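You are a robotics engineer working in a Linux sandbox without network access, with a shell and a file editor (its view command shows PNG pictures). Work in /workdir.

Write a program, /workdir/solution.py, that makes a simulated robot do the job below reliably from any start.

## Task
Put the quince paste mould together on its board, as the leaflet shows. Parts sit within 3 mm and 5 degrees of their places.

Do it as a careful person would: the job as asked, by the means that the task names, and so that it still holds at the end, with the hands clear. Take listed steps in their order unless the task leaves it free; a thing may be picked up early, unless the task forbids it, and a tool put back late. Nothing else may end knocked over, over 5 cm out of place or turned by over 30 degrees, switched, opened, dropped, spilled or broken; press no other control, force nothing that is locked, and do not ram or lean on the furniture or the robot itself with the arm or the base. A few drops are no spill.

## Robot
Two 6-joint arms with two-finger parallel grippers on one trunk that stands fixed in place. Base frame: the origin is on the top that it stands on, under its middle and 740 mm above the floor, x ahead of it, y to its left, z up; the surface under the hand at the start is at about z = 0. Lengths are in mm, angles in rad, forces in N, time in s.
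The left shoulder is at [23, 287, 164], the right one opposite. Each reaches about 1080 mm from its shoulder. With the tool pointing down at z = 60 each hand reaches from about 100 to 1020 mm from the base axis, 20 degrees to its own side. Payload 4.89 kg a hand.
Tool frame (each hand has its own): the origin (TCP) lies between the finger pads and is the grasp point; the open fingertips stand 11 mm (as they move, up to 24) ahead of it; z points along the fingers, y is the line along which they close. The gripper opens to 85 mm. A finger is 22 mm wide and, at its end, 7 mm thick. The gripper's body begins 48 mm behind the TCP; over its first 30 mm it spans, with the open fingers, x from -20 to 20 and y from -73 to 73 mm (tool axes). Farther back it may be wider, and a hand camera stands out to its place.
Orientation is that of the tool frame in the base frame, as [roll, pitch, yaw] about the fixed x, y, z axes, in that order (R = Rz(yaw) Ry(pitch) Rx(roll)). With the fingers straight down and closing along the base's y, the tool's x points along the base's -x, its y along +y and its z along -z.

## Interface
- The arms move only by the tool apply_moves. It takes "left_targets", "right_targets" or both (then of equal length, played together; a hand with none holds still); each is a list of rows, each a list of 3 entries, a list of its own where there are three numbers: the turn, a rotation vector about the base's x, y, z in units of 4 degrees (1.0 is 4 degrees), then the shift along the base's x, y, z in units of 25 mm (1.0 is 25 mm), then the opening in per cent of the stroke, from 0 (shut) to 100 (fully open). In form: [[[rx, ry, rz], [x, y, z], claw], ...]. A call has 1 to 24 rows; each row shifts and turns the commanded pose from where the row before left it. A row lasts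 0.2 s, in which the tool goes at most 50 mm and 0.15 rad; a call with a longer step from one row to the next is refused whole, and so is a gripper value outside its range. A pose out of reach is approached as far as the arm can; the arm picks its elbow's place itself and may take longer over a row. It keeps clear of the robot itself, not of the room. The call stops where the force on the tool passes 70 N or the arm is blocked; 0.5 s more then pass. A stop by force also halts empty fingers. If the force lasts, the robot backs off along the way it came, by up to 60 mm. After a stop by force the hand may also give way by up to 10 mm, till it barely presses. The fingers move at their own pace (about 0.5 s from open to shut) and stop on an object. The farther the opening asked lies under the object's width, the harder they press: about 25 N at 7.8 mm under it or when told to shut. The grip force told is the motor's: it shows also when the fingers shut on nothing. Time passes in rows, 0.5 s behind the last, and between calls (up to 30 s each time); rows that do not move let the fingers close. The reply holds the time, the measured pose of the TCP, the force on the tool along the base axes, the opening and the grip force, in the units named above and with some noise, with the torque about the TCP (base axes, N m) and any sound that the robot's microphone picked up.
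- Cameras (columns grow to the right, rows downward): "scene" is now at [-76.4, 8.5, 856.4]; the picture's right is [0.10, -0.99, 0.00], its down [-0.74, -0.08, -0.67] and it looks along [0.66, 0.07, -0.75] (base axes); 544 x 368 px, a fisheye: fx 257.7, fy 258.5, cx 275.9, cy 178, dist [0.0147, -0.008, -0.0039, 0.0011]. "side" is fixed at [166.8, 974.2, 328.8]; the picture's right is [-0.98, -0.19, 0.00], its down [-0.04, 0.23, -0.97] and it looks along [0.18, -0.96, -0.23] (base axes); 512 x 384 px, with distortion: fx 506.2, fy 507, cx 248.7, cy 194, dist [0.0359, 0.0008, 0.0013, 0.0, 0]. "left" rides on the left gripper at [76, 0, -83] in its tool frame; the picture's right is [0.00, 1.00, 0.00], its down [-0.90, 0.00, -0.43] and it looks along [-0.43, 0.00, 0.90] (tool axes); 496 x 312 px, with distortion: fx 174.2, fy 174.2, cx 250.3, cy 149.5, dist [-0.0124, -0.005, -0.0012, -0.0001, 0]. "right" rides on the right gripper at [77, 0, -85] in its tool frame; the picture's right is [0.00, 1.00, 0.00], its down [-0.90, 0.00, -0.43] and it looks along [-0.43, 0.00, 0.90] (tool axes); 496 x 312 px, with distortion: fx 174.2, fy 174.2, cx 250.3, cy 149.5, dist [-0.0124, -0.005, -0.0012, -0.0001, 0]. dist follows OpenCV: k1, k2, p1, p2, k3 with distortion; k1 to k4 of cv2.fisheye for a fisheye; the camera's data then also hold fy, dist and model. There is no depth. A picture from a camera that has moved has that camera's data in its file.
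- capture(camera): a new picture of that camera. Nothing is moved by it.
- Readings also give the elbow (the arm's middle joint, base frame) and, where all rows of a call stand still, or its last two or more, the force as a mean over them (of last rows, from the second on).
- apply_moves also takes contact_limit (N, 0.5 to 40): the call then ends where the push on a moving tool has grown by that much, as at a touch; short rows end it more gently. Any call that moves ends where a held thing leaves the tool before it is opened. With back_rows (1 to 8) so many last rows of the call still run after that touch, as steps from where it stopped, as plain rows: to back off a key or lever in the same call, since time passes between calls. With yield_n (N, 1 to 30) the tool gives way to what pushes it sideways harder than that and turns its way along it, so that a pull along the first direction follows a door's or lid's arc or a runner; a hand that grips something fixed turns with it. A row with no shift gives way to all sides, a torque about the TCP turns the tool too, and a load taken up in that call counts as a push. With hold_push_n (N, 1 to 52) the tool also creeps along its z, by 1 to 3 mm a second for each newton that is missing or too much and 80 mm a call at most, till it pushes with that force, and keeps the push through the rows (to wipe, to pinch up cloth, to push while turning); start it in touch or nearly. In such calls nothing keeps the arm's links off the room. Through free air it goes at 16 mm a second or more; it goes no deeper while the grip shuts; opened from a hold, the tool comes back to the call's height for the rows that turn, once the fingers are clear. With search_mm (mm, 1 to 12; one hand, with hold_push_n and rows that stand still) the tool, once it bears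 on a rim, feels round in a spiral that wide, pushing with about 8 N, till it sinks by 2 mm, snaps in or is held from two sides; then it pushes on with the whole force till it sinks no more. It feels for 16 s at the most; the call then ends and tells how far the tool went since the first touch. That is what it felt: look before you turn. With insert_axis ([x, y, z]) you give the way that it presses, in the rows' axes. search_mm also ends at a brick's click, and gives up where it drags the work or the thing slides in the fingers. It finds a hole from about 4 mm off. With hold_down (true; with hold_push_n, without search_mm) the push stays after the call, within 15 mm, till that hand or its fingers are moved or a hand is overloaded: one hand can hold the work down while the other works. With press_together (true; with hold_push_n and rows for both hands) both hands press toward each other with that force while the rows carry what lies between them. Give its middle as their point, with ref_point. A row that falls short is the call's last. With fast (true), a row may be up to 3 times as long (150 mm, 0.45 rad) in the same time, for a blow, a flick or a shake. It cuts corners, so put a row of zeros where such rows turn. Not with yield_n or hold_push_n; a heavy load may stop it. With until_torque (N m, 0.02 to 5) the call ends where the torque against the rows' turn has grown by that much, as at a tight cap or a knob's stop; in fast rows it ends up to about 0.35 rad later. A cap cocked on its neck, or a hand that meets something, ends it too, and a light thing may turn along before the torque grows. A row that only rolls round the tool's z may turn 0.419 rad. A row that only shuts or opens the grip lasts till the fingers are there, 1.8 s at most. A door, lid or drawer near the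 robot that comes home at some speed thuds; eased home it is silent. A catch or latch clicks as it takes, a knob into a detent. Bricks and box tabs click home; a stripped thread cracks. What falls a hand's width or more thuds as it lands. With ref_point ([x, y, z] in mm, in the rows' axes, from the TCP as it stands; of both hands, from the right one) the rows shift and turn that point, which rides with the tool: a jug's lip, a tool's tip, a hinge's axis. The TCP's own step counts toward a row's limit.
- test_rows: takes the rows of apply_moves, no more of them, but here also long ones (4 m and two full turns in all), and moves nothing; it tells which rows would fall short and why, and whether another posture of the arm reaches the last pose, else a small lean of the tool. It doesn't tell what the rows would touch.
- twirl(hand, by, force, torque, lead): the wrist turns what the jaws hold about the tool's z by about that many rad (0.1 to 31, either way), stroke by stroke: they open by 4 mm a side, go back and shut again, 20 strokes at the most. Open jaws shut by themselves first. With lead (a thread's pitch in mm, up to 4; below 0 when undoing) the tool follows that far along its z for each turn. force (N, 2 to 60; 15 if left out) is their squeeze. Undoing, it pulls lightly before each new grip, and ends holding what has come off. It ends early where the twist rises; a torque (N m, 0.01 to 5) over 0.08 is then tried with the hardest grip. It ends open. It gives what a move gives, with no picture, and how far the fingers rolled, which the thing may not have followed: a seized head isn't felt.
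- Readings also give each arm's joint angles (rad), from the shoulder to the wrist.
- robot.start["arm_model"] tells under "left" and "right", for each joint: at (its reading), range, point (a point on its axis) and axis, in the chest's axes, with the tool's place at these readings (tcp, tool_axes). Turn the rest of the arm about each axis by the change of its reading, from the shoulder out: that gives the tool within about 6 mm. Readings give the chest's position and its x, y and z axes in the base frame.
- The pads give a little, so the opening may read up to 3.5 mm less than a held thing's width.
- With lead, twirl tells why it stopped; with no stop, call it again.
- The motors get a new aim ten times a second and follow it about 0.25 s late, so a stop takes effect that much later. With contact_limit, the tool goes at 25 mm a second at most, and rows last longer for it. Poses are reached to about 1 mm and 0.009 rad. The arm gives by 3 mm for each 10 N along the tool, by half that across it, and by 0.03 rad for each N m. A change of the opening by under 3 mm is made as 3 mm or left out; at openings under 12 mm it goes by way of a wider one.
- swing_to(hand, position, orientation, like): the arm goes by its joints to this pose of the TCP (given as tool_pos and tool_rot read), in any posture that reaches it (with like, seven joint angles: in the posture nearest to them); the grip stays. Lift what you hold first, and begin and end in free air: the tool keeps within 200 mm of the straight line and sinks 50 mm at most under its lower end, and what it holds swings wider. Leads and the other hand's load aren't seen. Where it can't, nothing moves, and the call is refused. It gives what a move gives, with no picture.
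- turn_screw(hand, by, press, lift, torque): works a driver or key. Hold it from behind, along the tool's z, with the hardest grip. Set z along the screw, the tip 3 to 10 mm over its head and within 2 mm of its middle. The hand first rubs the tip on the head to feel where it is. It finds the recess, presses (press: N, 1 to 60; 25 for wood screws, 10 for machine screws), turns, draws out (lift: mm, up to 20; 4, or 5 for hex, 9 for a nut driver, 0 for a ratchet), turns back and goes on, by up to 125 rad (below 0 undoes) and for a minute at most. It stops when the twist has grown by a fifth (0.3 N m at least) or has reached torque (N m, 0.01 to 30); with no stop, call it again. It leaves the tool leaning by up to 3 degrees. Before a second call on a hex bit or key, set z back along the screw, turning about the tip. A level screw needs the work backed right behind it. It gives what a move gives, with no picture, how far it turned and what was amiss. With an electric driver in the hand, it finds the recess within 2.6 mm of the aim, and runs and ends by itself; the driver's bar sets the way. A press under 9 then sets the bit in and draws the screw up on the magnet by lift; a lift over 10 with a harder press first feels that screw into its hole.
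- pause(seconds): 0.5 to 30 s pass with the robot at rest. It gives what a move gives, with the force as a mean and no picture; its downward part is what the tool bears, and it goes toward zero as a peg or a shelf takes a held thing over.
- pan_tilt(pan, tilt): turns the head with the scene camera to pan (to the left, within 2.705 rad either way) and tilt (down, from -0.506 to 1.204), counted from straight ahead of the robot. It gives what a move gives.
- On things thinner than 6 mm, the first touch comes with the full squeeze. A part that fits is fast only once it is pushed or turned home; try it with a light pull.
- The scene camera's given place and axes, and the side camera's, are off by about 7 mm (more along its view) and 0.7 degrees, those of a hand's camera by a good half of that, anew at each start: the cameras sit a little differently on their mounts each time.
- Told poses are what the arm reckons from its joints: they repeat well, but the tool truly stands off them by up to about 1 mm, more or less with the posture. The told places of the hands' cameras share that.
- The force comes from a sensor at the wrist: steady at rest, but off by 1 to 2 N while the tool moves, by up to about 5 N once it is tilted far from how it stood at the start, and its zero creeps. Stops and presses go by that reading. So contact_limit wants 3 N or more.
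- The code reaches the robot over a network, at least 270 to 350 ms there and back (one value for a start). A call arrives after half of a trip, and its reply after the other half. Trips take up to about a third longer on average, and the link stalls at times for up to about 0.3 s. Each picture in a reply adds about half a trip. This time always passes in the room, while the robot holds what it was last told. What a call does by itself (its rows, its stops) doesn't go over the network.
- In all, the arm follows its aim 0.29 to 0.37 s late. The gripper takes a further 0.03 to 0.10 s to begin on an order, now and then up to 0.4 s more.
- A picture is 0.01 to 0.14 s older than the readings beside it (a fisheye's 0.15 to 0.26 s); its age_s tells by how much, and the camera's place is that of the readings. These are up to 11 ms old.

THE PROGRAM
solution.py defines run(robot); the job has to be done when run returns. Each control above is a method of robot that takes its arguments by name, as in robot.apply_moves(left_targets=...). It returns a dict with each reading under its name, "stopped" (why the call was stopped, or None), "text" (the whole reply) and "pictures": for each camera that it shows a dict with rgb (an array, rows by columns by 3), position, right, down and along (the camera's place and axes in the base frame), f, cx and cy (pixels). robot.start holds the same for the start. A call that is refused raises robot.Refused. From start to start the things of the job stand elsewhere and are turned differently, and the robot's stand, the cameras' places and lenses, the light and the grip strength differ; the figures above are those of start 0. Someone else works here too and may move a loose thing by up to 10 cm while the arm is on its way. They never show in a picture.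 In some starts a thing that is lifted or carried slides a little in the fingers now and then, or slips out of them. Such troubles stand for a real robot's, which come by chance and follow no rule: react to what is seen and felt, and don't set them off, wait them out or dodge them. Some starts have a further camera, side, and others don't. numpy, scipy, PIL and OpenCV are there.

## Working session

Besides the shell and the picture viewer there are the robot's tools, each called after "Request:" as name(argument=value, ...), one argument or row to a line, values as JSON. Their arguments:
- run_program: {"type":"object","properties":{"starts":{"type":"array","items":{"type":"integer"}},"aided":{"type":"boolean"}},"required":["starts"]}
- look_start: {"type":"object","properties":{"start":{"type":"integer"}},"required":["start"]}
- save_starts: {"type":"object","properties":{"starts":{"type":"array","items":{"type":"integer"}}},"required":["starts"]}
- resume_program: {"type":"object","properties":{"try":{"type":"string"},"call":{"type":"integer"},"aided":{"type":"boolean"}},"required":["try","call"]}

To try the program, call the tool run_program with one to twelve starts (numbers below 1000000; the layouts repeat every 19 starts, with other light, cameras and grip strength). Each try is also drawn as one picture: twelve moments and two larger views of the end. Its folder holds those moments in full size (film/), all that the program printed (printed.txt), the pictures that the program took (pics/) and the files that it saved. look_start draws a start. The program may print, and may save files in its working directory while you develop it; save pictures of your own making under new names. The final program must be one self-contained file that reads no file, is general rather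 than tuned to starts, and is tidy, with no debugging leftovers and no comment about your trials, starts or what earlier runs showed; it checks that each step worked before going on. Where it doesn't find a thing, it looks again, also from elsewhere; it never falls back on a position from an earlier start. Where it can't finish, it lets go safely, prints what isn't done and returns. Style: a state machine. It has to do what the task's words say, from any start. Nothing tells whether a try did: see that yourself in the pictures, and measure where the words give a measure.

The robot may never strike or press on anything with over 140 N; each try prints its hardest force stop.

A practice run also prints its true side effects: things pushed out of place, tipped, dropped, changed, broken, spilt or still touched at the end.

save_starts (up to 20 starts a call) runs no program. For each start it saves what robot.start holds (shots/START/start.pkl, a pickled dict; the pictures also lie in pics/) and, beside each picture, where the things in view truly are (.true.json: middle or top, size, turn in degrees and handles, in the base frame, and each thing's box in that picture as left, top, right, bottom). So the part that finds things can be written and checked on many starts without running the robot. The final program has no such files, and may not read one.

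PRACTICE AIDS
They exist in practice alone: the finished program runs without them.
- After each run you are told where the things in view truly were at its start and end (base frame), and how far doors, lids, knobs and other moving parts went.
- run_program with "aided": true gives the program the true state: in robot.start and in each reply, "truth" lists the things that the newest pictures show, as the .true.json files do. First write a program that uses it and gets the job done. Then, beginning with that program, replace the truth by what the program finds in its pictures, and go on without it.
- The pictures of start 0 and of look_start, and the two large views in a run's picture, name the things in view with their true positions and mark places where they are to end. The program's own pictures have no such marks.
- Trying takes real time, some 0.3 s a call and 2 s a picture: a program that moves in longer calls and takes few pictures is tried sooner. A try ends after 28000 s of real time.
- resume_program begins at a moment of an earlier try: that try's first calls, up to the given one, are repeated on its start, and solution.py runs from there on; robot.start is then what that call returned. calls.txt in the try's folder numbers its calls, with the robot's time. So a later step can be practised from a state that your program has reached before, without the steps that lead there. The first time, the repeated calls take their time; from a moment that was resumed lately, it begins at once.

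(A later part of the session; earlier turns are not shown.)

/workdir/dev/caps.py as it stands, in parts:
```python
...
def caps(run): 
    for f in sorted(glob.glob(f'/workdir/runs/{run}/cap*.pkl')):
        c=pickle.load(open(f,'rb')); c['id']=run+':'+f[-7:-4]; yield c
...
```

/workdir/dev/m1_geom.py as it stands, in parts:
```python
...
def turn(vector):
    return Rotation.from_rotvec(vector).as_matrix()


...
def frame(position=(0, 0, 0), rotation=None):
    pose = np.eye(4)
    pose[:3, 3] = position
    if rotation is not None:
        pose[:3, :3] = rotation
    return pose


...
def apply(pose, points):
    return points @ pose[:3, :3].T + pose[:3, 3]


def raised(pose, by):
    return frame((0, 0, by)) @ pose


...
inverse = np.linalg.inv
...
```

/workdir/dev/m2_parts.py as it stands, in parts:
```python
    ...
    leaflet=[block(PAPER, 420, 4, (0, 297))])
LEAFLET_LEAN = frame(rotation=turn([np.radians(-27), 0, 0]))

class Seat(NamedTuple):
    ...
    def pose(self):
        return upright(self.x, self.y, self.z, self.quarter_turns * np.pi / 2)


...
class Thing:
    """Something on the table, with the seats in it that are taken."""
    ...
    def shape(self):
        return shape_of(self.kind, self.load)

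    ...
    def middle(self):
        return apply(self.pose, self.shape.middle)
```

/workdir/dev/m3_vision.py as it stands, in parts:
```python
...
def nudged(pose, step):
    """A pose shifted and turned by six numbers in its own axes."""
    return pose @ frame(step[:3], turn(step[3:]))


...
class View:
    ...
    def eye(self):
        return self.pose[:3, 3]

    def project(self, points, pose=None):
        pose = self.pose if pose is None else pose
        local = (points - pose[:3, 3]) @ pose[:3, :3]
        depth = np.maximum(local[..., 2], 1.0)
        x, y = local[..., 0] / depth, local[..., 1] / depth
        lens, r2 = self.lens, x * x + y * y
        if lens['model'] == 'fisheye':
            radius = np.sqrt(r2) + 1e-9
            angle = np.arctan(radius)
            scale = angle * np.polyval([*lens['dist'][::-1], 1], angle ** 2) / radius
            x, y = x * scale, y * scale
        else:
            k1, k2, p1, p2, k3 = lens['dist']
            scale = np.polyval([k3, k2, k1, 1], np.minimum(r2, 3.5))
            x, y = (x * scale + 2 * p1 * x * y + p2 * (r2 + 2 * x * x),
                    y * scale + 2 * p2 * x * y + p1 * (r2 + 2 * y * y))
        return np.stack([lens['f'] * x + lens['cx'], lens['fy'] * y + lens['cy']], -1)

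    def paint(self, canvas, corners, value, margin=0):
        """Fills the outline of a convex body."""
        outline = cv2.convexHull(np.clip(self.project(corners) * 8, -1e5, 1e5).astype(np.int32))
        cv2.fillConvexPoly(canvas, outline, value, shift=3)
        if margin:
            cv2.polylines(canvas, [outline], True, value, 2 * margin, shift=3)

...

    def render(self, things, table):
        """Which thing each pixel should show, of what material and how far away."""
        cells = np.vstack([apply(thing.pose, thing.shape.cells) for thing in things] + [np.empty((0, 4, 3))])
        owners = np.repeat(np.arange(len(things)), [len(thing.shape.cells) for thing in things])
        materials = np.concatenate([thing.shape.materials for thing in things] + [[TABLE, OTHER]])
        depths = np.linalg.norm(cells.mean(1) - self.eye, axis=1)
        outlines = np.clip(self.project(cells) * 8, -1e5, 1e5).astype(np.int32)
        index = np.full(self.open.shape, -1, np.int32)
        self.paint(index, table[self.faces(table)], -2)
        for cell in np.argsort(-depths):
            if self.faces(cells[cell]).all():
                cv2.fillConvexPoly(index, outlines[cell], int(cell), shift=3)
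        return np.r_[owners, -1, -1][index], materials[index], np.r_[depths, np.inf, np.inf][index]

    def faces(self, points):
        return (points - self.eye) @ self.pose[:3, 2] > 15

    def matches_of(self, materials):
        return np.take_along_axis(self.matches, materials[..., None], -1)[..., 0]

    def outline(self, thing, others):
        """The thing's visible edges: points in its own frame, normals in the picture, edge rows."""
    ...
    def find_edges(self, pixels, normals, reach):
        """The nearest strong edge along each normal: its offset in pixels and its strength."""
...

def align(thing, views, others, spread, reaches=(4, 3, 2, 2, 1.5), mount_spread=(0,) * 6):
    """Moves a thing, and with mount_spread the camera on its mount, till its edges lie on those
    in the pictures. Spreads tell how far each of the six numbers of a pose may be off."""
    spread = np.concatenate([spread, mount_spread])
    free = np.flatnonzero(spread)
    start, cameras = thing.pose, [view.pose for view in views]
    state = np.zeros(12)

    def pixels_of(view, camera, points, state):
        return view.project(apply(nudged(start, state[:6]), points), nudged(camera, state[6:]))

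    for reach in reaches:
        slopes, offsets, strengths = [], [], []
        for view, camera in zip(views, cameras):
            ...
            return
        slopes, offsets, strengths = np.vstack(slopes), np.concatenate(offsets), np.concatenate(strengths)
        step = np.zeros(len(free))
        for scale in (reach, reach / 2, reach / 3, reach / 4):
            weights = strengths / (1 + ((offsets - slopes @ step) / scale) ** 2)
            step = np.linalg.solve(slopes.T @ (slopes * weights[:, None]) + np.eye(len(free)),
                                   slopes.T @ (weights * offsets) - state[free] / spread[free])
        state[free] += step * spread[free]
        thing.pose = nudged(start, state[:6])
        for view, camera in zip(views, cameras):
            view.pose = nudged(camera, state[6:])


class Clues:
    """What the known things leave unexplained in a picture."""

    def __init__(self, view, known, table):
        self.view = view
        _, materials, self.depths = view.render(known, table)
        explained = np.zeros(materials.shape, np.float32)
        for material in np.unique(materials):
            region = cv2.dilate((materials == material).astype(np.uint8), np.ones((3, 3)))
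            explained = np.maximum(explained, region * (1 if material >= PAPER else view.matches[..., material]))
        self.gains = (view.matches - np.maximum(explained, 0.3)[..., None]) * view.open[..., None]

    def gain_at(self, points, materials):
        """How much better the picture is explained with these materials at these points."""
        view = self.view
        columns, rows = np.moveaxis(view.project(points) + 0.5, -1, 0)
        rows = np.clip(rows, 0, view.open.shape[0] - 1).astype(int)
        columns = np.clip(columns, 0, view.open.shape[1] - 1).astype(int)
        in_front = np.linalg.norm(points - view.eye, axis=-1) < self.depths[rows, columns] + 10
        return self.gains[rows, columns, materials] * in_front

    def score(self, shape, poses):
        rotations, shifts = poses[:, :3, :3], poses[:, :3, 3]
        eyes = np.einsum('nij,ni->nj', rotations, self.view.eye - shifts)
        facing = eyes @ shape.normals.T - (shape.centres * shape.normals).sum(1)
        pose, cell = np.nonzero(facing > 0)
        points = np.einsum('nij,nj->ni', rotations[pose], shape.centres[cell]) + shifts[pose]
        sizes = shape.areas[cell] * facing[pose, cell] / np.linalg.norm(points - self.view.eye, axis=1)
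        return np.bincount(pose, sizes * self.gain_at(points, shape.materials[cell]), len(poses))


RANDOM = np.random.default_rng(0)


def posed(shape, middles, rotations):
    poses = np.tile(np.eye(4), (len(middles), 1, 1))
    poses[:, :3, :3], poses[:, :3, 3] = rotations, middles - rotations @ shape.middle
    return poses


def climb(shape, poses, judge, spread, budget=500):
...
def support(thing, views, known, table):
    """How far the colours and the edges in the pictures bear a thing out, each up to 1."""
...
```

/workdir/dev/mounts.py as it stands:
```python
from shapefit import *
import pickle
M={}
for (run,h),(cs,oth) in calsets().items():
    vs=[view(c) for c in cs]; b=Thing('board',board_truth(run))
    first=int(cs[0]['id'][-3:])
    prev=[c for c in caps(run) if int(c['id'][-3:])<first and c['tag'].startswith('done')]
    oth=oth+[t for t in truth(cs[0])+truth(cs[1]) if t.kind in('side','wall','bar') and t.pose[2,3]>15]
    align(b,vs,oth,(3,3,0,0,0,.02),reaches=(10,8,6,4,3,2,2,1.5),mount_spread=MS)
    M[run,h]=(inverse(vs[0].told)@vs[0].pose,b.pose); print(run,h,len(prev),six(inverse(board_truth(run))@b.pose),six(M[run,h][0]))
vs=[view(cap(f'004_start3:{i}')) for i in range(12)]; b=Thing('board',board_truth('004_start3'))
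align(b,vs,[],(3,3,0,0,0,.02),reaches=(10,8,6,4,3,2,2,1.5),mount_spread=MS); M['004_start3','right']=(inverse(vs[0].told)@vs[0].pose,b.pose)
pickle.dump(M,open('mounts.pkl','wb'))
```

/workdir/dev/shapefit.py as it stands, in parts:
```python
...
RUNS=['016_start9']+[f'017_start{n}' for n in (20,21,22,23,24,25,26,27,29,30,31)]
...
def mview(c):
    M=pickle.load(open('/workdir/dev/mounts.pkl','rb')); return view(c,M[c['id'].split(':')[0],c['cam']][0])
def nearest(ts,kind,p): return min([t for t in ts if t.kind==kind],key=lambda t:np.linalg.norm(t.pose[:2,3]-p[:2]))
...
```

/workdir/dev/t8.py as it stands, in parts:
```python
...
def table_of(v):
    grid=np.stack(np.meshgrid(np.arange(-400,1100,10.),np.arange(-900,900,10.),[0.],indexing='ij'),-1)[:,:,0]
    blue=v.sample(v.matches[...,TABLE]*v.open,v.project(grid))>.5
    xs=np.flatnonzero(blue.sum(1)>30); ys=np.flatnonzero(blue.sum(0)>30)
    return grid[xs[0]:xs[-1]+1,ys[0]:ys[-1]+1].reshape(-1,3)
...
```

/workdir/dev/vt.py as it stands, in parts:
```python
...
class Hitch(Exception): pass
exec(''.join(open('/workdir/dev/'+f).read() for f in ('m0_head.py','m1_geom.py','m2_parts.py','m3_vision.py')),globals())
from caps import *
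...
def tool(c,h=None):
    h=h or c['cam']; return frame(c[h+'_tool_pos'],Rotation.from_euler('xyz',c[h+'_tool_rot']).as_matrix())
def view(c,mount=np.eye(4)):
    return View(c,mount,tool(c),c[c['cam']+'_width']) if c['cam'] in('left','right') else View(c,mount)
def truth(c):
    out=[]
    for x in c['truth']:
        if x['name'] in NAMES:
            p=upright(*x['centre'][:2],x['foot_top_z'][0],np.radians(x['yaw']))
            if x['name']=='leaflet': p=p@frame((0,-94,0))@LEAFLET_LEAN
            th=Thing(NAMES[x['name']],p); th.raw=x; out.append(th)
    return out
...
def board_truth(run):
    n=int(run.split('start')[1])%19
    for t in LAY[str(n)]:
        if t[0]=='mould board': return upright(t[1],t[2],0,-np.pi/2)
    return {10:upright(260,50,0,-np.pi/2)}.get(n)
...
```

View /workdir/v/a.png

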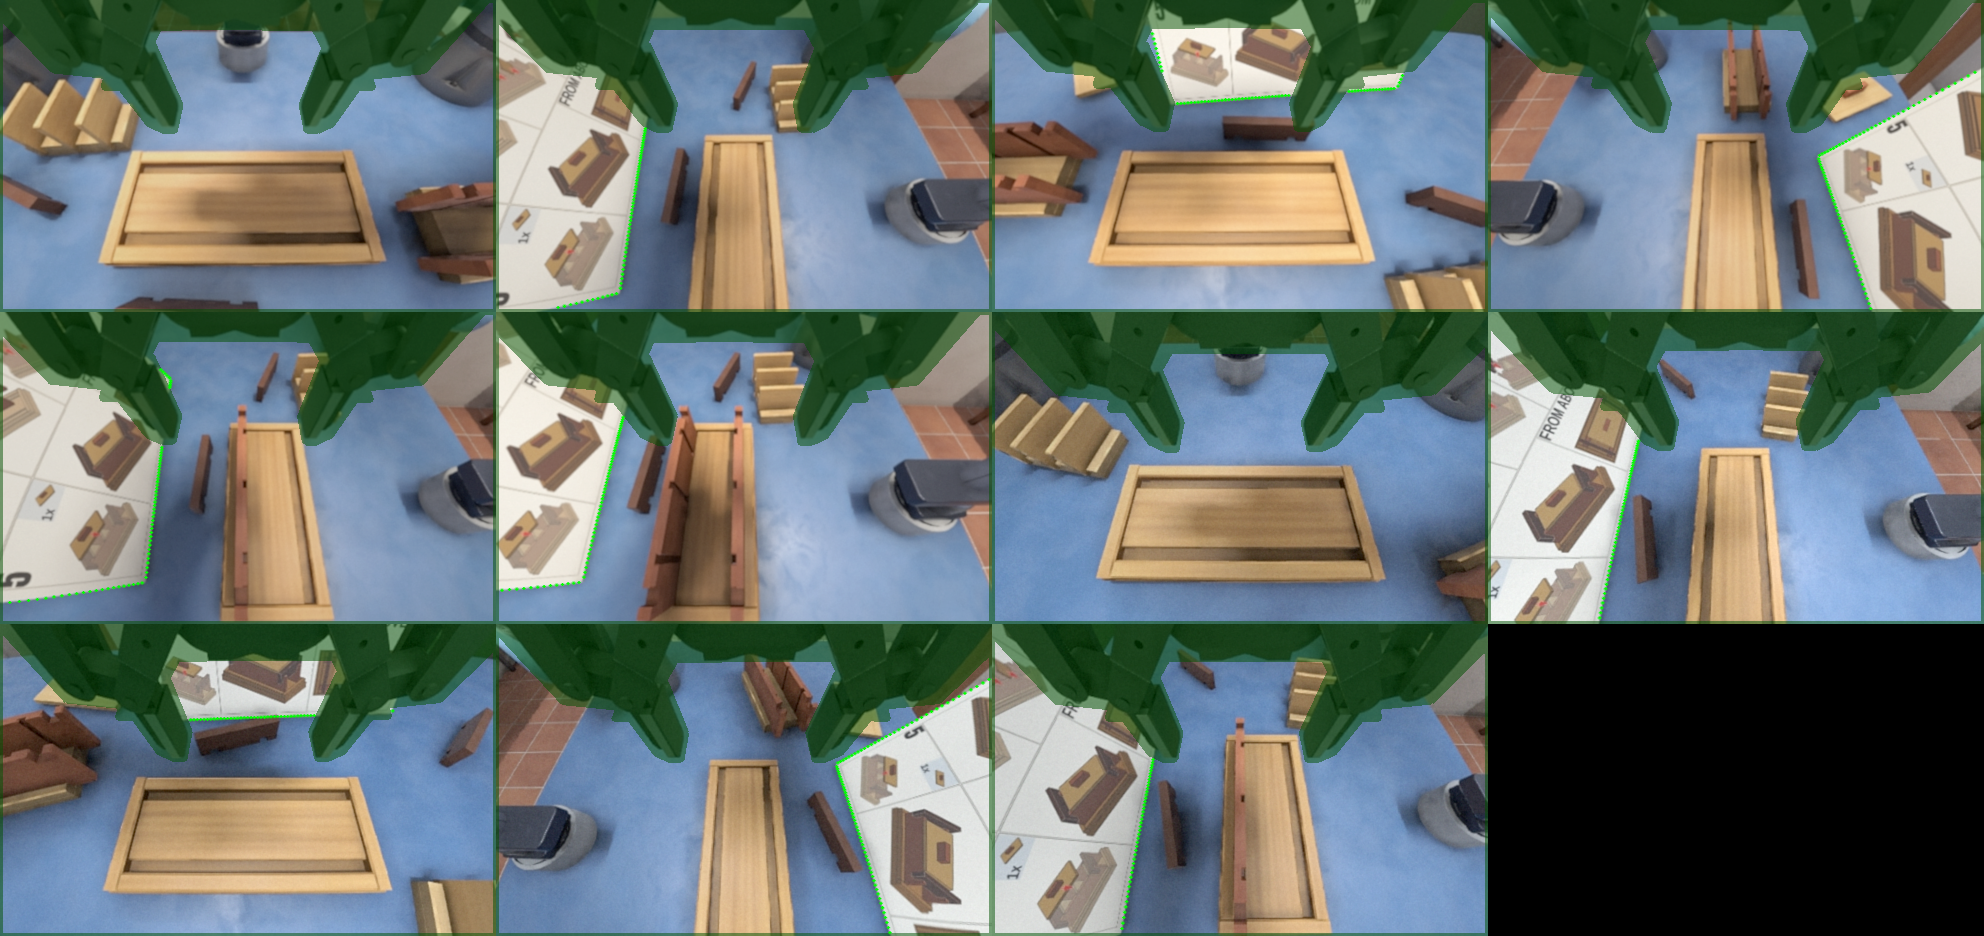

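```bash
cd /workdir/dev; python3 - <<'E'
s=open('m2_parts.py').read()
s=s.replace("LEAFLET_LEAN = frame(rotation=turn([np.radians(-27), 0, 0]))","LEAFLET_LEAN = frame((0, 0, 4), turn([np.radians(-30), 0, 0]))")
open('m2_parts.py','w').write(s)
s=open('m3_vision.py').read()
s=s.replace('''def align(thing, views, others, spread, reaches=(4, 3, 2, 2, 1.5), mount_spread=(0,) * 6):
    """Moves a thing, and with mount_spread the camera on its mount, till its edges lie on those
    in the pictures. Spreads tell how far each of the six numbers of a pose may be off."""
''','''def align(thing, views, others, spread, reaches=(4, 3, 2, 2, 1.5), pivot=None, mount_spread=(0,) * 6):
    """Moves a thing, and with mount_spread the camera on its mount, till its edges lie on those
    in the pictures. Spreads tell how far the pose may be off along and about the pivot's axes."""
    pivot = frame(thing.middle) if pivot is None else pivot
''')
s=s.replace("start, cameras = thing.pose, [view.pose for view in views]","start, cameras = inverse(pivot) @ thing.pose, [view.pose for view in views]")
s=s.replace("apply(nudged(start, state[:6]), points)","apply(nudged(pivot, state[:6]) @ start, points)")
s=s.replace("thing.pose = nudged(start, state[:6])","thing.pose = nudged(pivot, state[:6]) @ start")
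open('m3_vision.py','w').write(s)
E
cat > t10.py <<'E'
from t8 import *
GH=dict(side=60,wall=54,bar=44,lid=42)
R={}
for run in RUNS:
    al=list(caps(run)); table=table_of(view(al[0]))
    for c in al:
        tag=c['tag'].split()
        if tag[0]=='grip':
            k=tag[1]; T=tool(c); t=nearest(truth(c),k,T[:3,3]); hold=inverse(T)@t.pose
            # pads square the part up
            e=Rotation.from_matrix(hold[:3,:3]).as_euler('yxz'); g=c['id']
            ex=hold[:3,0]*(1,0,1); ex/=np.linalg.norm(ex); ey=np.array([0,np.sign(hold[1,1]),0]); hold[:3,:3]=np.c_[ex,ey,np.cross(ex,ey)]; hold[1,3]=0
        if tag[0] in('grip','lifted','hover'):
            T=tool(c); v=mview(c); ts=truth(c); t=nearest(ts,k,T[:3,3]); th=Thing(k,T@hold); oth=[o for o in ts if o is not t]
            m0=th.middle
            align(th,[v],oth,(2,.7,5,.004,.02,.005),reaches=(8,6,4,3,2,1.5),pivot=T)
            s=support(th,[v],oth+[Thing('board',board_truth(run))],table)
            d=six(inverse(T)@th.pose@inverse(hold)); tr=(np.array(t.raw['centre'])-m0)@T[:3,:3]; es=(th.middle-m0)@T[:3,:3]
            R.setdefault((k,tag[0]),[]).append(np.r_[es-tr,d[3:],s])
            if np.abs(tr).max()>2.5 or np.abs(es-tr).max()>2.5: print(c['id'],c['tag'],'true',tr,t.raw['tilt'],'est',es,d[3:],np.array(s))
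for k in sorted(R): A=np.array(R[k]); print(k,len(A),'mean',A.mean(0),'sd',A.std(0),'min',A[:,6:].min(0))
E
python3 t10.py
```

```text
016_start9:018 lifted side true [ 0.51  0.35 -0.2 ] 0 est [-0.38  0.71 -3.86] [-0.04  0.42  0.14] [0.77 0.8 ]
016_start9:070 hover bar true [ 0.97  1.01 -0.4 ] 0 est [ 0.18 -0.82  2.13] [0.02 0.36 0.03] [0.77 0.88]
017_start20:021 grip side true [0.   0.83 0.  ] 0 est [-0.47 -1.15 -7.48] [-0.02  0.61 -0.13] [0.68 0.72]
017_start20:043 hover wall true [-0.16  0.09 -0.4 ] 0 est [-1.96  0.71  2.38] [-0.01 -0.34  0.05] [0.68 0.56]
017_start21:009 lifted side true [ 0.01  0.04 -0.5 ] 0 est [-0.87  0.48 -7.36] [-0.04  0.14  0.09] [0.71 0.4 ]
017_start21:012 hover side true [-1.38 -0.32 -0.31] 0 est [-2.02  0.03 -8.45] [0.05 0.63 0.16] [0.61 0.49]
017_start21:019 lifted side true [ 0.12 -0.2  -0.5 ] 0 est [ -0.99  -0.51 -10.85] [-0.03  0.63  0.02] [0.58 0.7 ]
017_start22:012 hover side true [0.77 0.02 4.31] 0 est [-0.98  0.27 -3.82] [ 0.04 -0.13  0.07] [0.75 0.58]
017_start22:018 grip side true [-0.    0.21  0.  ] 0 est [ -2.7    0.21 -16.31] [-0.05  0.75  0.14] [0.53 0.65]
017_start23:012 hover side true [-0.1  -0.32  3.1 ] 0 est [-0.24  0.25  3.8 ] [ 0.03 -0.07 -0.06] [0.89 0.82]
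017_start23:036 lifted wall true [ 0.65 -0.6   3.4 ] 0 est [0.98 0.68 3.24] [0.01 0.04 0.02] [0.74 0.86]
017_start23:039 hover wall true [ 0.03 -0.14  3.3 ] 0 est [1.81 1.15 2.63] [0.   0.38 0.06] [0.52 0.6 ]
017_start26:012 hover side true [ 0.46 -0.59  6.2 ] 0 est [0.09 0.82 5.78] [ 0.03 -0.36  0.03] [0.89 0.72]
017_start26:043 hover wall true [ 1.64 -0.59  5.2 ] 0 est [-0.    1.13  1.16] [-0.01 -0.02  0.08] [0.6  0.64]
017_start30:009 lifted side true [-0.12  0.58 -0.2 ] 0 est [-3.24  1.56 -9.2 ] [0.07 0.53 0.15] [0.65 0.76]
017_start30:022 grip side true [0.   1.05 0.  ] 0 est [-0.23 -0.07 -4.77] [-0.02  0.59  0.17] [0.76 0.77]
017_start30:035 hover wall true [0.2  1.08 0.5 ] 0 est [ 0.26  0.29 -4.86] [-0.01 -0.07  0.04] [0.62 0.5 ]
017_start31:012 hover side true [ 0.1 -0.4  0.1] 0 est [  0.99   1.28 -10.36] [0.05 1.52 0.06] [0.57 0.57]
017_start31:021 hover side true [-0.45 -0.45  7.2 ] 0 est [0.33 0.33 6.39] [-0.01 -0.14 -0.23] [0.79 0.9 ]
017_start31:027 lifted wall true [-0.1  -0.31  0.3 ] 0 est [ 0.64  1.64 -3.29] [-0.    0.02  0.12] [0.65 0.85]
017_start31:030 hover wall true [ 0.38 -0.19  2.7 ] 0 est [0.59 1.11 0.21] [-0.01  0.07  0.13] [0.82 0.75]
017_start31:045 lifted wall true [ 0.13 -0.21 -0.1 ] 0 est [ 0.7   1.67 -3.45] [-0.02  0.08  0.17] [0.68 0.8 ]
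017_start31:048 hover wall true [-0.49  0.19  3.1 ] 0 est [1.46 1.82 3.39] [-0.03  0.14  0.18] [0.75 0.77]
('bar', 'grip') 13 mean [-0.3   0.77  0.77 -0.    0.1   0.06  0.84  0.92] sd [0.56 0.76 0.54 0.01 0.24 0.13 0.08 0.02] min [0.61 0.87]
('bar', 'hover') 11 mean [-0.32  0.21  0.78 -0.01  0.1   0.02  0.71  0.88] sd [0.68 0.87 0.79 0.01 0.17 0.08 0.03 0.03] min [0.66 0.81]
('bar', 'lifted') 12 mean [-0.51  0.7   0.7  -0.    0.16  0.07  0.82  0.91] sd [0.56 0.76 0.87 0.01 0.17 0.09 0.05 0.03] min [0.7  0.85]
('lid', 'grip') 5 mean [-0.64  0.73 -0.72 -0.06 -0.15  0.04  0.96  0.94] sd [0.72 0.55 0.35 0.02 0.11 0.11 0.   0.02] min [0.96 0.91]
('lid', 'hover') 4 mean [-0.4   0.07 -0.63  0.01 -0.29  0.03  0.92  0.93] sd [0.49 0.69 0.2  0.06 0.14 0.08 0.01 0.01] min [0.91 0.9 ]
('lid', 'lifted') 4 mean [-0.82  0.39 -0.82 -0.05 -0.13  0.04  0.96  0.94] sd [0.95 0.54 0.18 0.02 0.18 0.12 0.   0.02] min [0.95 0.92]
('side', 'grip') 24 mean [-0.57  0.33 -1.26  0.01  0.15  0.02  0.84  0.8 ] sd [0.85 0.78 3.6  0.03 0.27 0.15 0.08 0.07] min [0.53 0.65]
('side', 'hover') 23 mean [-0.42  0.43 -1.13  0.01  0.    0.03  0.82  0.77] sd [0.74 0.72 3.11 0.02 0.39 0.11 0.1  0.11] min [0.57 0.49]
('side', 'lifted') 24 mean [-0.65  0.34 -1.03  0.01  0.19  0.05  0.79  0.86] sd [0.91 0.7  3.15 0.04 0.23 0.14 0.07 0.11] min [0.58 0.4 ]
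('wall', 'grip') 31 mean [ 0.24  0.42  0.55  0.   -0.04  0.03  0.52  0.8 ] sd [0.8  0.62 0.5  0.02 0.21 0.06 0.14 0.06] min [0.18 0.61]
('wall', 'hover') 31 mean [ 0.23  0.48  0.08 -0.    0.01  0.05  0.69  0.68] sd [0.97 0.74 1.57 0.01 0.16 0.05 0.08 0.12] min [0.52 0.48]
('wall', 'lifted') 31 mean [ 0.19  0.59 -0.    0.01 -0.04  0.03  0.74  0.83] sd [0.68 0.66 1.17 0.02 0.16 0.06 0.07 0.07] min [0.62 0.59]
```

```bash
cd /workdir/dev; python3 - <<'E'
s=open('m3_vision.py').read()
i=s.index('class Clues:')
s=s[:i]+'''class Clues:
    """What the known things leave unexplained in a picture."""

    def __init__(self, view, known, table):
        self.view, self.known = view, known
        self.materials, self.depths = view.render(known, table)
        explained = np.zeros(view.open.shape, np.float32)
        for material in np.unique(self.materials):
            region = cv2.dilate((self.materials == material).astype(np.uint8), np.ones((3, 3)))
            explained = np.maximum(explained, region * (1 if material >= PAPER else view.matches[..., material]))
        self.gains = (view.matches - np.maximum(explained, 0.3)[..., None]) * view.open[..., None]

    def gain_at(self, points, materials):
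        """How much better the picture is explained with these materials at these points."""
        view = self.view
        columns, rows = np.moveaxis(view.project(points) + 0.5, -1, 0)
        rows = np.clip(rows, 0, view.open.shape[0] - 1).astype(int)
        columns = np.clip(columns, 0, view.open.shape[1] - 1).astype(int)
        in_front = np.linalg.norm(points - view.eye, axis=-1) < self.depths[rows, columns] + 10
        return self.gains[rows, columns, materials] * in_front

    def score(self, shape, poses):
        rotations, shifts = poses[:, :3, :3], poses[:, :3, 3]
        eyes = np.einsum('nij,ni->nj', rotations, self.view.eye - shifts)
        facing = eyes @ shape.normals.T - (shape.centres * shape.normals).sum(1)
        pose, cell = np.nonzero(facing > 0)
        points = np.einsum('nij,nj->ni', rotations[pose], shape.centres[cell]) + shifts[pose]
        sizes = shape.areas[cell] * facing[pose, cell] / np.linalg.norm(points - self.view.eye, axis=1)
        return np.bincount(pose, sizes * self.gain_at(points, shape.materials[cell]), len(poses))

    def tally(self, thing):
        """Pixels that the thing explains, pixels that it changes, outline found, outline in view."""
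        view = self.view
        materials, depths = view.render([thing])
        changed = ((depths < self.depths + 3) & (materials != self.materials) & (self.materials < PAPER)
                   & (view.open > 0))
        gained = (view.matches_of(materials) - view.matches_of(self.materials))[changed].sum()
        points, normals, weights, _ = view.outline(thing, self.known)
        if not len(points):
            return gained, changed.sum(), 0, 0
        offsets, strengths = view.find_edges(view.project(apply(thing.pose, points)), normals, 2)
        hits = np.clip(strengths / 0.05 - 0.5, 0, 1) * np.exp(-(offsets / 1.2) ** 4)
        return gained, changed.sum(), 3 * weights @ hits, 3 * weights.sum()


class Support(NamedTuple):
    """How far colours and edges bear a pose out, each up to 1, and both together in pixels."""
    colours: float
    edges: float
    merit: float
    extent: float


class Search:
    """Looks for one thing in some pictures, with the other things taken as known."""

    def __init__(self, thing, views, known, table):
        self.thing, self.views, self.known = thing, views, known
        self.clues = [Clues(view, known, table) for view in views]
        self.random = np.random.default_rng(0)

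    def support(self):
        gained, changed, found, length = np.sum([clue.tally(self.thing) for clue in self.clues], axis=0)
        return Support(gained / (changed + 30), found / (length + 10), gained + 6 * (found - length / 2), length)

    def score(self, poses):
        return sum(clue.score(self.thing.shape, poses) for clue in self.clues)

    def posed(self, middles, rotations):
        poses = np.tile(np.eye(4), (len(middles), 1, 1))
        poses[:, :3, :3], poses[:, :3, 3] = rotations, middles - rotations @ self.thing.shape.middle
        return poses

    def seeds(self, points, rotation, count=1200):
        """Poses, turned at random about the upright, at those points that look like the thing."""
        promise = sum(np.max([clue.gain_at(points, material) for material in set(self.thing.shape.materials)],
                             axis=0) for clue in self.clues)
        weights = np.maximum(promise, 0) ** 2 + 1e-6
        yaws = self.random.uniform(-np.pi, np.pi, (count, 1))
        return self.posed(self.random.choice(points, count, p=weights / weights.sum()),
                          turn(yaws * (0, 0, 1)) @ rotation)

    def climb(self, poses, spread, budget=500):
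        """Improves the best of the poses by random steps that get smaller; returns a few, best first."""
        scores = self.score(poses)
        for scale in np.geomspace(1, 0.08, 10):
            poses = poses[np.argsort(-scores)[:max(int(budget * scale / 6), 4)]]
            brood = budget // len(poses)
            parents = np.repeat(poses, brood, axis=0)
            steps = self.random.normal(size=(len(parents), 6)) * spread * scale
            steps[::brood] = 0
            middles = parents[:, :3, :3] @ self.thing.shape.middle + parents[:, :3, 3]
            children = self.posed(middles + steps[:, :3], turn(steps[:, 3:]) @ parents[:, :3, :3])
            scores = self.score(children).reshape(-1, brood)
            poses = children[np.arange(len(poses)) * brood + scores.argmax(1)]
            scores = scores.max(1)
        return poses[np.argsort(-scores)]

    def sweep(self, spots):
        """The likeliest pose of the thing, standing as it does, among spots on the table."""
        seeds = self.seeds(spots + (0, 0, self.thing.middle[2]), self.thing.pose[:3, :3])
        return self.climb(seeds, (14, 14, 0, 0, 0, 0.25))[0]

    def settle(self, poses, spread, reaches=(3, 2, 1.5), pivot=None):
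        """Aligns the thing from each of the poses and leaves it at the best; returns its support."""
        results = []
        for self.thing.pose in poses:
            align(self.thing, self.views, self.known, spread, reaches, pivot)
            results.append((self.support(), self.thing.pose))
        support, self.thing.pose = max(results, key=lambda result: result[0].merit)
        return support
'''
s=s.replace('''    def render(self, things, table):
        """Which thing each pixel should show, of what material and how far away."""''','''    def render(self, things, table=None):
        """What material each pixel should show, and how far away."""''')
s=s.replace("        owners = np.repeat(np.arange(len(things)), [len(thing.shape.cells) for thing in things])\n","")
s=s.replace("np.r_[owners, -1, -1][index], ","")
s=s.replace('''        self.paint(index, table[self.faces(table)], -2)
        for cell in np.argsort(-depths):
            if self.faces(cells[cell]).all():
                cv2.fillConvexPoly(index, outlines[cell], int(cell), shift=3)
''','''        if table is not None:
            self.paint(index, table[self.faces(table)], -2)
        order = np.argsort(-depths)
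        for cell in order[self.faces(cells[order]).all(1)]:
            cv2.fillConvexPoly(index, outlines[cell], int(cell), shift=3)
''')
open('m3_vision.py','w').write(s)
s=open('t10.py').read()
s=s.replace('''            align(th,[v],oth,(2,.7,5,.004,.02,.005),reaches=(8,6,4,3,2,1.5),pivot=T)
            s=support(th,[v],oth+[Thing('board',board_truth(run))],table)
''','''            S=Search(th,[v],oth+[Thing('board',board_truth(run))],table)
            s=S.settle([raised(th.pose,-d) for d in (0,3,6,9,12,16)],(1.5,.7,1.5,.004,.01,.005),reaches=(2.5,2,1.5),pivot=T)[:2]
''')
open('t10.py','w').write(s)
E
time python3 t10.py
```

```text
016_start9:070 hover bar true [ 0.97  1.01 -0.4 ] 0 est [ 0.16 -0.82  2.48] [0.02 0.03 0.04] [0.77 0.85]
017_start20:022 lifted side true [-0.1   0.85  0.9 ] 0 est [-0.37  0.46  4.71] [-0.01  0.22  0.07] [0.78 0.8 ]
017_start21:019 lifted side true [ 0.12 -0.2  -0.5 ] 0 est [-0.35  1.02  2.4 ] [0.04 0.13 0.04] [0.84 0.88]
017_start22:012 hover side true [0.77 0.02 4.31] 0 est [-0.12 -0.64  5.59] [ 0.01 -0.04  0.15] [0.91 0.86]
017_start23:012 hover side true [-0.1  -0.32  3.1 ] 0 est [-0.24  0.26  3.44] [ 0.03 -0.04 -0.05] [0.88 0.83]
017_start23:026 grip wall true [-0.   -0.09 -0.5 ] 0 est [-0.8   0.79  2.85] [ 0.   -0.03  0.02] [0.61 0.5 ]
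017_start23:036 lifted wall true [ 0.65 -0.6   3.4 ] 0 est [0.8  0.68 3.38] [0.01 0.02 0.02] [0.74 0.83]
017_start23:039 hover wall true [ 0.03 -0.14  3.3 ] 0 est [0.08 0.85 3.87] [-0.02 -0.    0.03] [0.57 0.57]
017_start26:012 hover side true [ 0.46 -0.59  6.2 ] 0 est [0.13 0.57 8.94] [0.01 0.02 0.04] [0.92 0.77]
017_start26:043 hover wall true [ 1.64 -0.59  5.2 ] 0 est [-0.11  1.04  6.38] [-0.02  0.01  0.01] [0.59 0.72]
017_start29:046 grip wall true [ 0.    0.86 -0.5 ] 0 est [0.39 1.26 6.12] [-0.06  0.03  0.14] [0.36 0.75]
017_start31:018 lifted side true [-0.1   0.18 -0.6 ] 1 est [0.55 0.98 2.2 ] [ 0.05  0.2  -0.14] [0.82 0.9 ]
017_start31:021 hover side true [-0.45 -0.45  7.2 ] 0 est [0.33 0.33 6.53] [-0.01 -0.03 -0.23] [0.79 0.91]
017_start31:030 hover wall true [ 0.38 -0.19  2.7 ] 0 est [0.38 1.06 3.3 ] [-0.01 -0.01  0.11] [0.82 0.77]
017_start31:039 hover wall true [-0.13 -0.24 -0.8 ] 0 est [-0.11  1.13  6.12] [-0.02 -0.01  0.09] [0.85 0.41]
017_start31:045 lifted wall true [ 0.13 -0.21 -0.1 ] 0 est [-0.28  1.64  2.69] [-0.05 -0.01  0.16] [0.7  0.77]
017_start31:048 hover wall true [-0.49  0.19  3.1 ] 0 est [-0.2   1.6   8.96] [-0.05  0.    0.16] [0.82 0.5 ]
('bar', 'grip') 13 mean [-0.25  0.77  0.78 -0.    0.05  0.06  0.84  0.9 ] sd [0.52 0.76 0.59 0.01 0.1  0.13 0.08 0.02] min [0.61 0.85]
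('bar', 'hover') 11 mean [-0.31  0.2   0.86 -0.01  0.01  0.01  0.71  0.87] sd [0.68 0.85 0.83 0.01 0.09 0.08 0.03 0.02] min [0.65 0.82]
('bar', 'lifted') 12 mean [-0.5   0.7   0.91 -0.    0.01  0.07  0.82  0.89] sd [0.54 0.76 0.68 0.01 0.11 0.09 0.05 0.03] min [0.7  0.82]
('lid', 'grip') 5 mean [-0.65  0.73 -0.61 -0.06 -0.08  0.04  0.96  0.94] sd [0.72 0.55 0.4  0.02 0.12 0.11 0.   0.02] min [0.96 0.9 ]
('lid', 'hover') 4 mean [-0.43  0.05 -0.48  0.01 -0.15  0.03  0.92  0.91] sd [0.49 0.69 0.14 0.07 0.09 0.07 0.01 0.01] min [0.91 0.89]
('lid', 'lifted') 4 mean [-0.83  0.39 -0.72 -0.05 -0.09  0.04  0.96  0.93] sd [0.95 0.56 0.17 0.02 0.17 0.13 0.   0.01] min [0.95 0.91]
('side', 'grip') 24 mean [-0.5   0.43  0.25  0.02  0.05  0.02  0.86  0.83] sd [0.52 0.62 0.66 0.02 0.08 0.16 0.03 0.06] min [0.78 0.64]
('side', 'hover') 23 mean [-0.25  0.31  0.44  0.01  0.    0.02  0.84  0.8 ] sd [0.59 0.7  0.87 0.02 0.06 0.13 0.07 0.08] min [0.69 0.58]
('side', 'lifted') 24 mean [-0.39  0.41  1.5   0.02  0.15  0.05  0.83  0.89] sd [0.7  0.71 1.11 0.03 0.09 0.15 0.04 0.04] min [0.71 0.74]
('wall', 'grip') 31 mean [-0.02  0.4   1.08  0.   -0.04  0.03  0.52  0.79] sd [0.66 0.61 1.24 0.02 0.07 0.06 0.14 0.07] min [0.16 0.5 ]
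('wall', 'hover') 31 mean [ 0.02  0.46  0.98 -0.   -0.01  0.04  0.69  0.7 ] sd [0.73 0.7  1.53 0.02 0.05 0.05 0.08 0.1 ] min [0.57 0.41]
('wall', 'lifted') 31 mean [ 0.05  0.59  0.49  0.01 -0.02  0.04  0.75  0.81] sd [0.51 0.65 0.78 0.02 0.07 0.06 0.07 0.06] min [0.62 0.62]
real	0m30.017s
user	0m28.779s
sys	0m0.299s
```

```bash
cd /workdir/dev; cp mounts.pkl mounts0.pkl; cp m3_vision.py /tmp/m3.py; for d in -0.5 0.5; do sed "s/lens\['cx'\], lens\['fy'\] \* y + lens\['cy'\]/lens['cx']+$d, lens['fy'] * y + lens['cy']+$d/" /tmp/m3.py > m3_vision.py; python3 mounts.py >/dev/null; echo $d; python3 t10.py | grep "^(" | grep -E "lifted|hover"; done; cp /tmp/m3.py m3_vision.py; cp mounts0.pkl mounts.pkl
```

```text
-0.5
('bar', 'hover') 11 mean [-0.31 -0.1   1.15 -0.01 -0.02 -0.02  0.71  0.87] sd [0.64 0.85 0.76 0.01 0.13 0.07 0.03 0.02] min [0.66 0.82]
('bar', 'lifted') 12 mean [-0.51  0.36  1.22 -0.   -0.01  0.02  0.83  0.9 ] sd [0.52 0.79 0.71 0.01 0.14 0.09 0.06 0.02] min [0.7  0.85]
('lid', 'hover') 4 mean [-0.41 -0.25 -0.38  0.04 -0.14  0.01  0.92  0.91] sd [0.48 0.7  0.22 0.07 0.1  0.08 0.01 0.02] min [0.9  0.89]
('lid', 'lifted') 4 mean [-0.82  0.07 -0.59 -0.02 -0.05  0.01  0.96  0.93] sd [0.95 0.5  0.2  0.02 0.15 0.13 0.   0.01] min [0.95 0.91]
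('side', 'hover') 23 mean [-0.22  0.01  0.83  0.01  0.02 -0.03  0.85  0.81] sd [0.61 0.74 1.18 0.03 0.07 0.12 0.06 0.06] min [0.69 0.72]
('side', 'lifted') 24 mean [-0.48  0.06  1.8   0.    0.14 -0.    0.84  0.88] sd [0.76 0.75 1.42 0.04 0.11 0.15 0.04 0.04] min [0.71 0.77]
('wall', 'hover') 31 mean [ 0.01  0.22  0.56  0.01 -0.02  0.02  0.7   0.72] sd [0.75 0.75 1.22 0.02 0.07 0.05 0.07 0.09] min [0.59 0.51]
('wall', 'lifted') 31 mean [ 0.04  0.3   0.61  0.01 -0.02  0.01  0.76  0.81] sd [0.46 0.67 0.89 0.02 0.06 0.06 0.07 0.07] min [0.63 0.59]
0.5
('bar', 'hover') 11 mean [-0.36  0.53  0.62 -0.01 -0.    0.03  0.67  0.83] sd [0.74 0.75 1.05 0.01 0.06 0.08 0.12 0.13] min [0.3  0.44]
('bar', 'lifted') 12 mean [-0.49  1.05  1.81 -0.01 -0.01  0.1   0.76  0.82] sd [0.53 0.7  4.31 0.01 0.1  0.09 0.21 0.24] min [0.07 0.01]
('lid', 'hover') 4 mean [-0.45  0.36 -0.82 -0.02 -0.22  0.07  0.92  0.91] sd [0.5  0.68 0.18 0.07 0.09 0.08 0.01 0.01] min [0.91 0.9 ]
('lid', 'lifted') 4 mean [-0.87  0.71 -0.95 -0.07 -0.1   0.07  0.96  0.93] sd [0.96 0.52 0.19 0.01 0.15 0.12 0.   0.01] min [0.95 0.91]
('side', 'hover') 23 mean [-0.38  0.61  0.93  0.02 -0.02  0.07  0.84  0.76] sd [0.53 0.68 2.92 0.02 0.09 0.12 0.07 0.12] min [0.69 0.42]
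('side', 'lifted') 24 mean [-0.42  0.75  1.33  0.03  0.12  0.11  0.83  0.86] sd [0.7  0.69 1.3  0.03 0.1  0.15 0.04 0.08] min [0.72 0.63]
('wall', 'hover') 31 mean [-0.06  0.7   1.92 -0.01 -0.02  0.06  0.68  0.66] sd [0.81 0.6  4.19 0.02 0.05 0.04 0.07 0.15] min [0.55 0.17]
('wall', 'lifted') 31 mean [-0.    0.89  0.31  0.   -0.03  0.07  0.74  0.8 ] sd [0.61 0.64 0.77 0.02 0.06 0.06 0.07 0.06] min [0.59 0.64]
```

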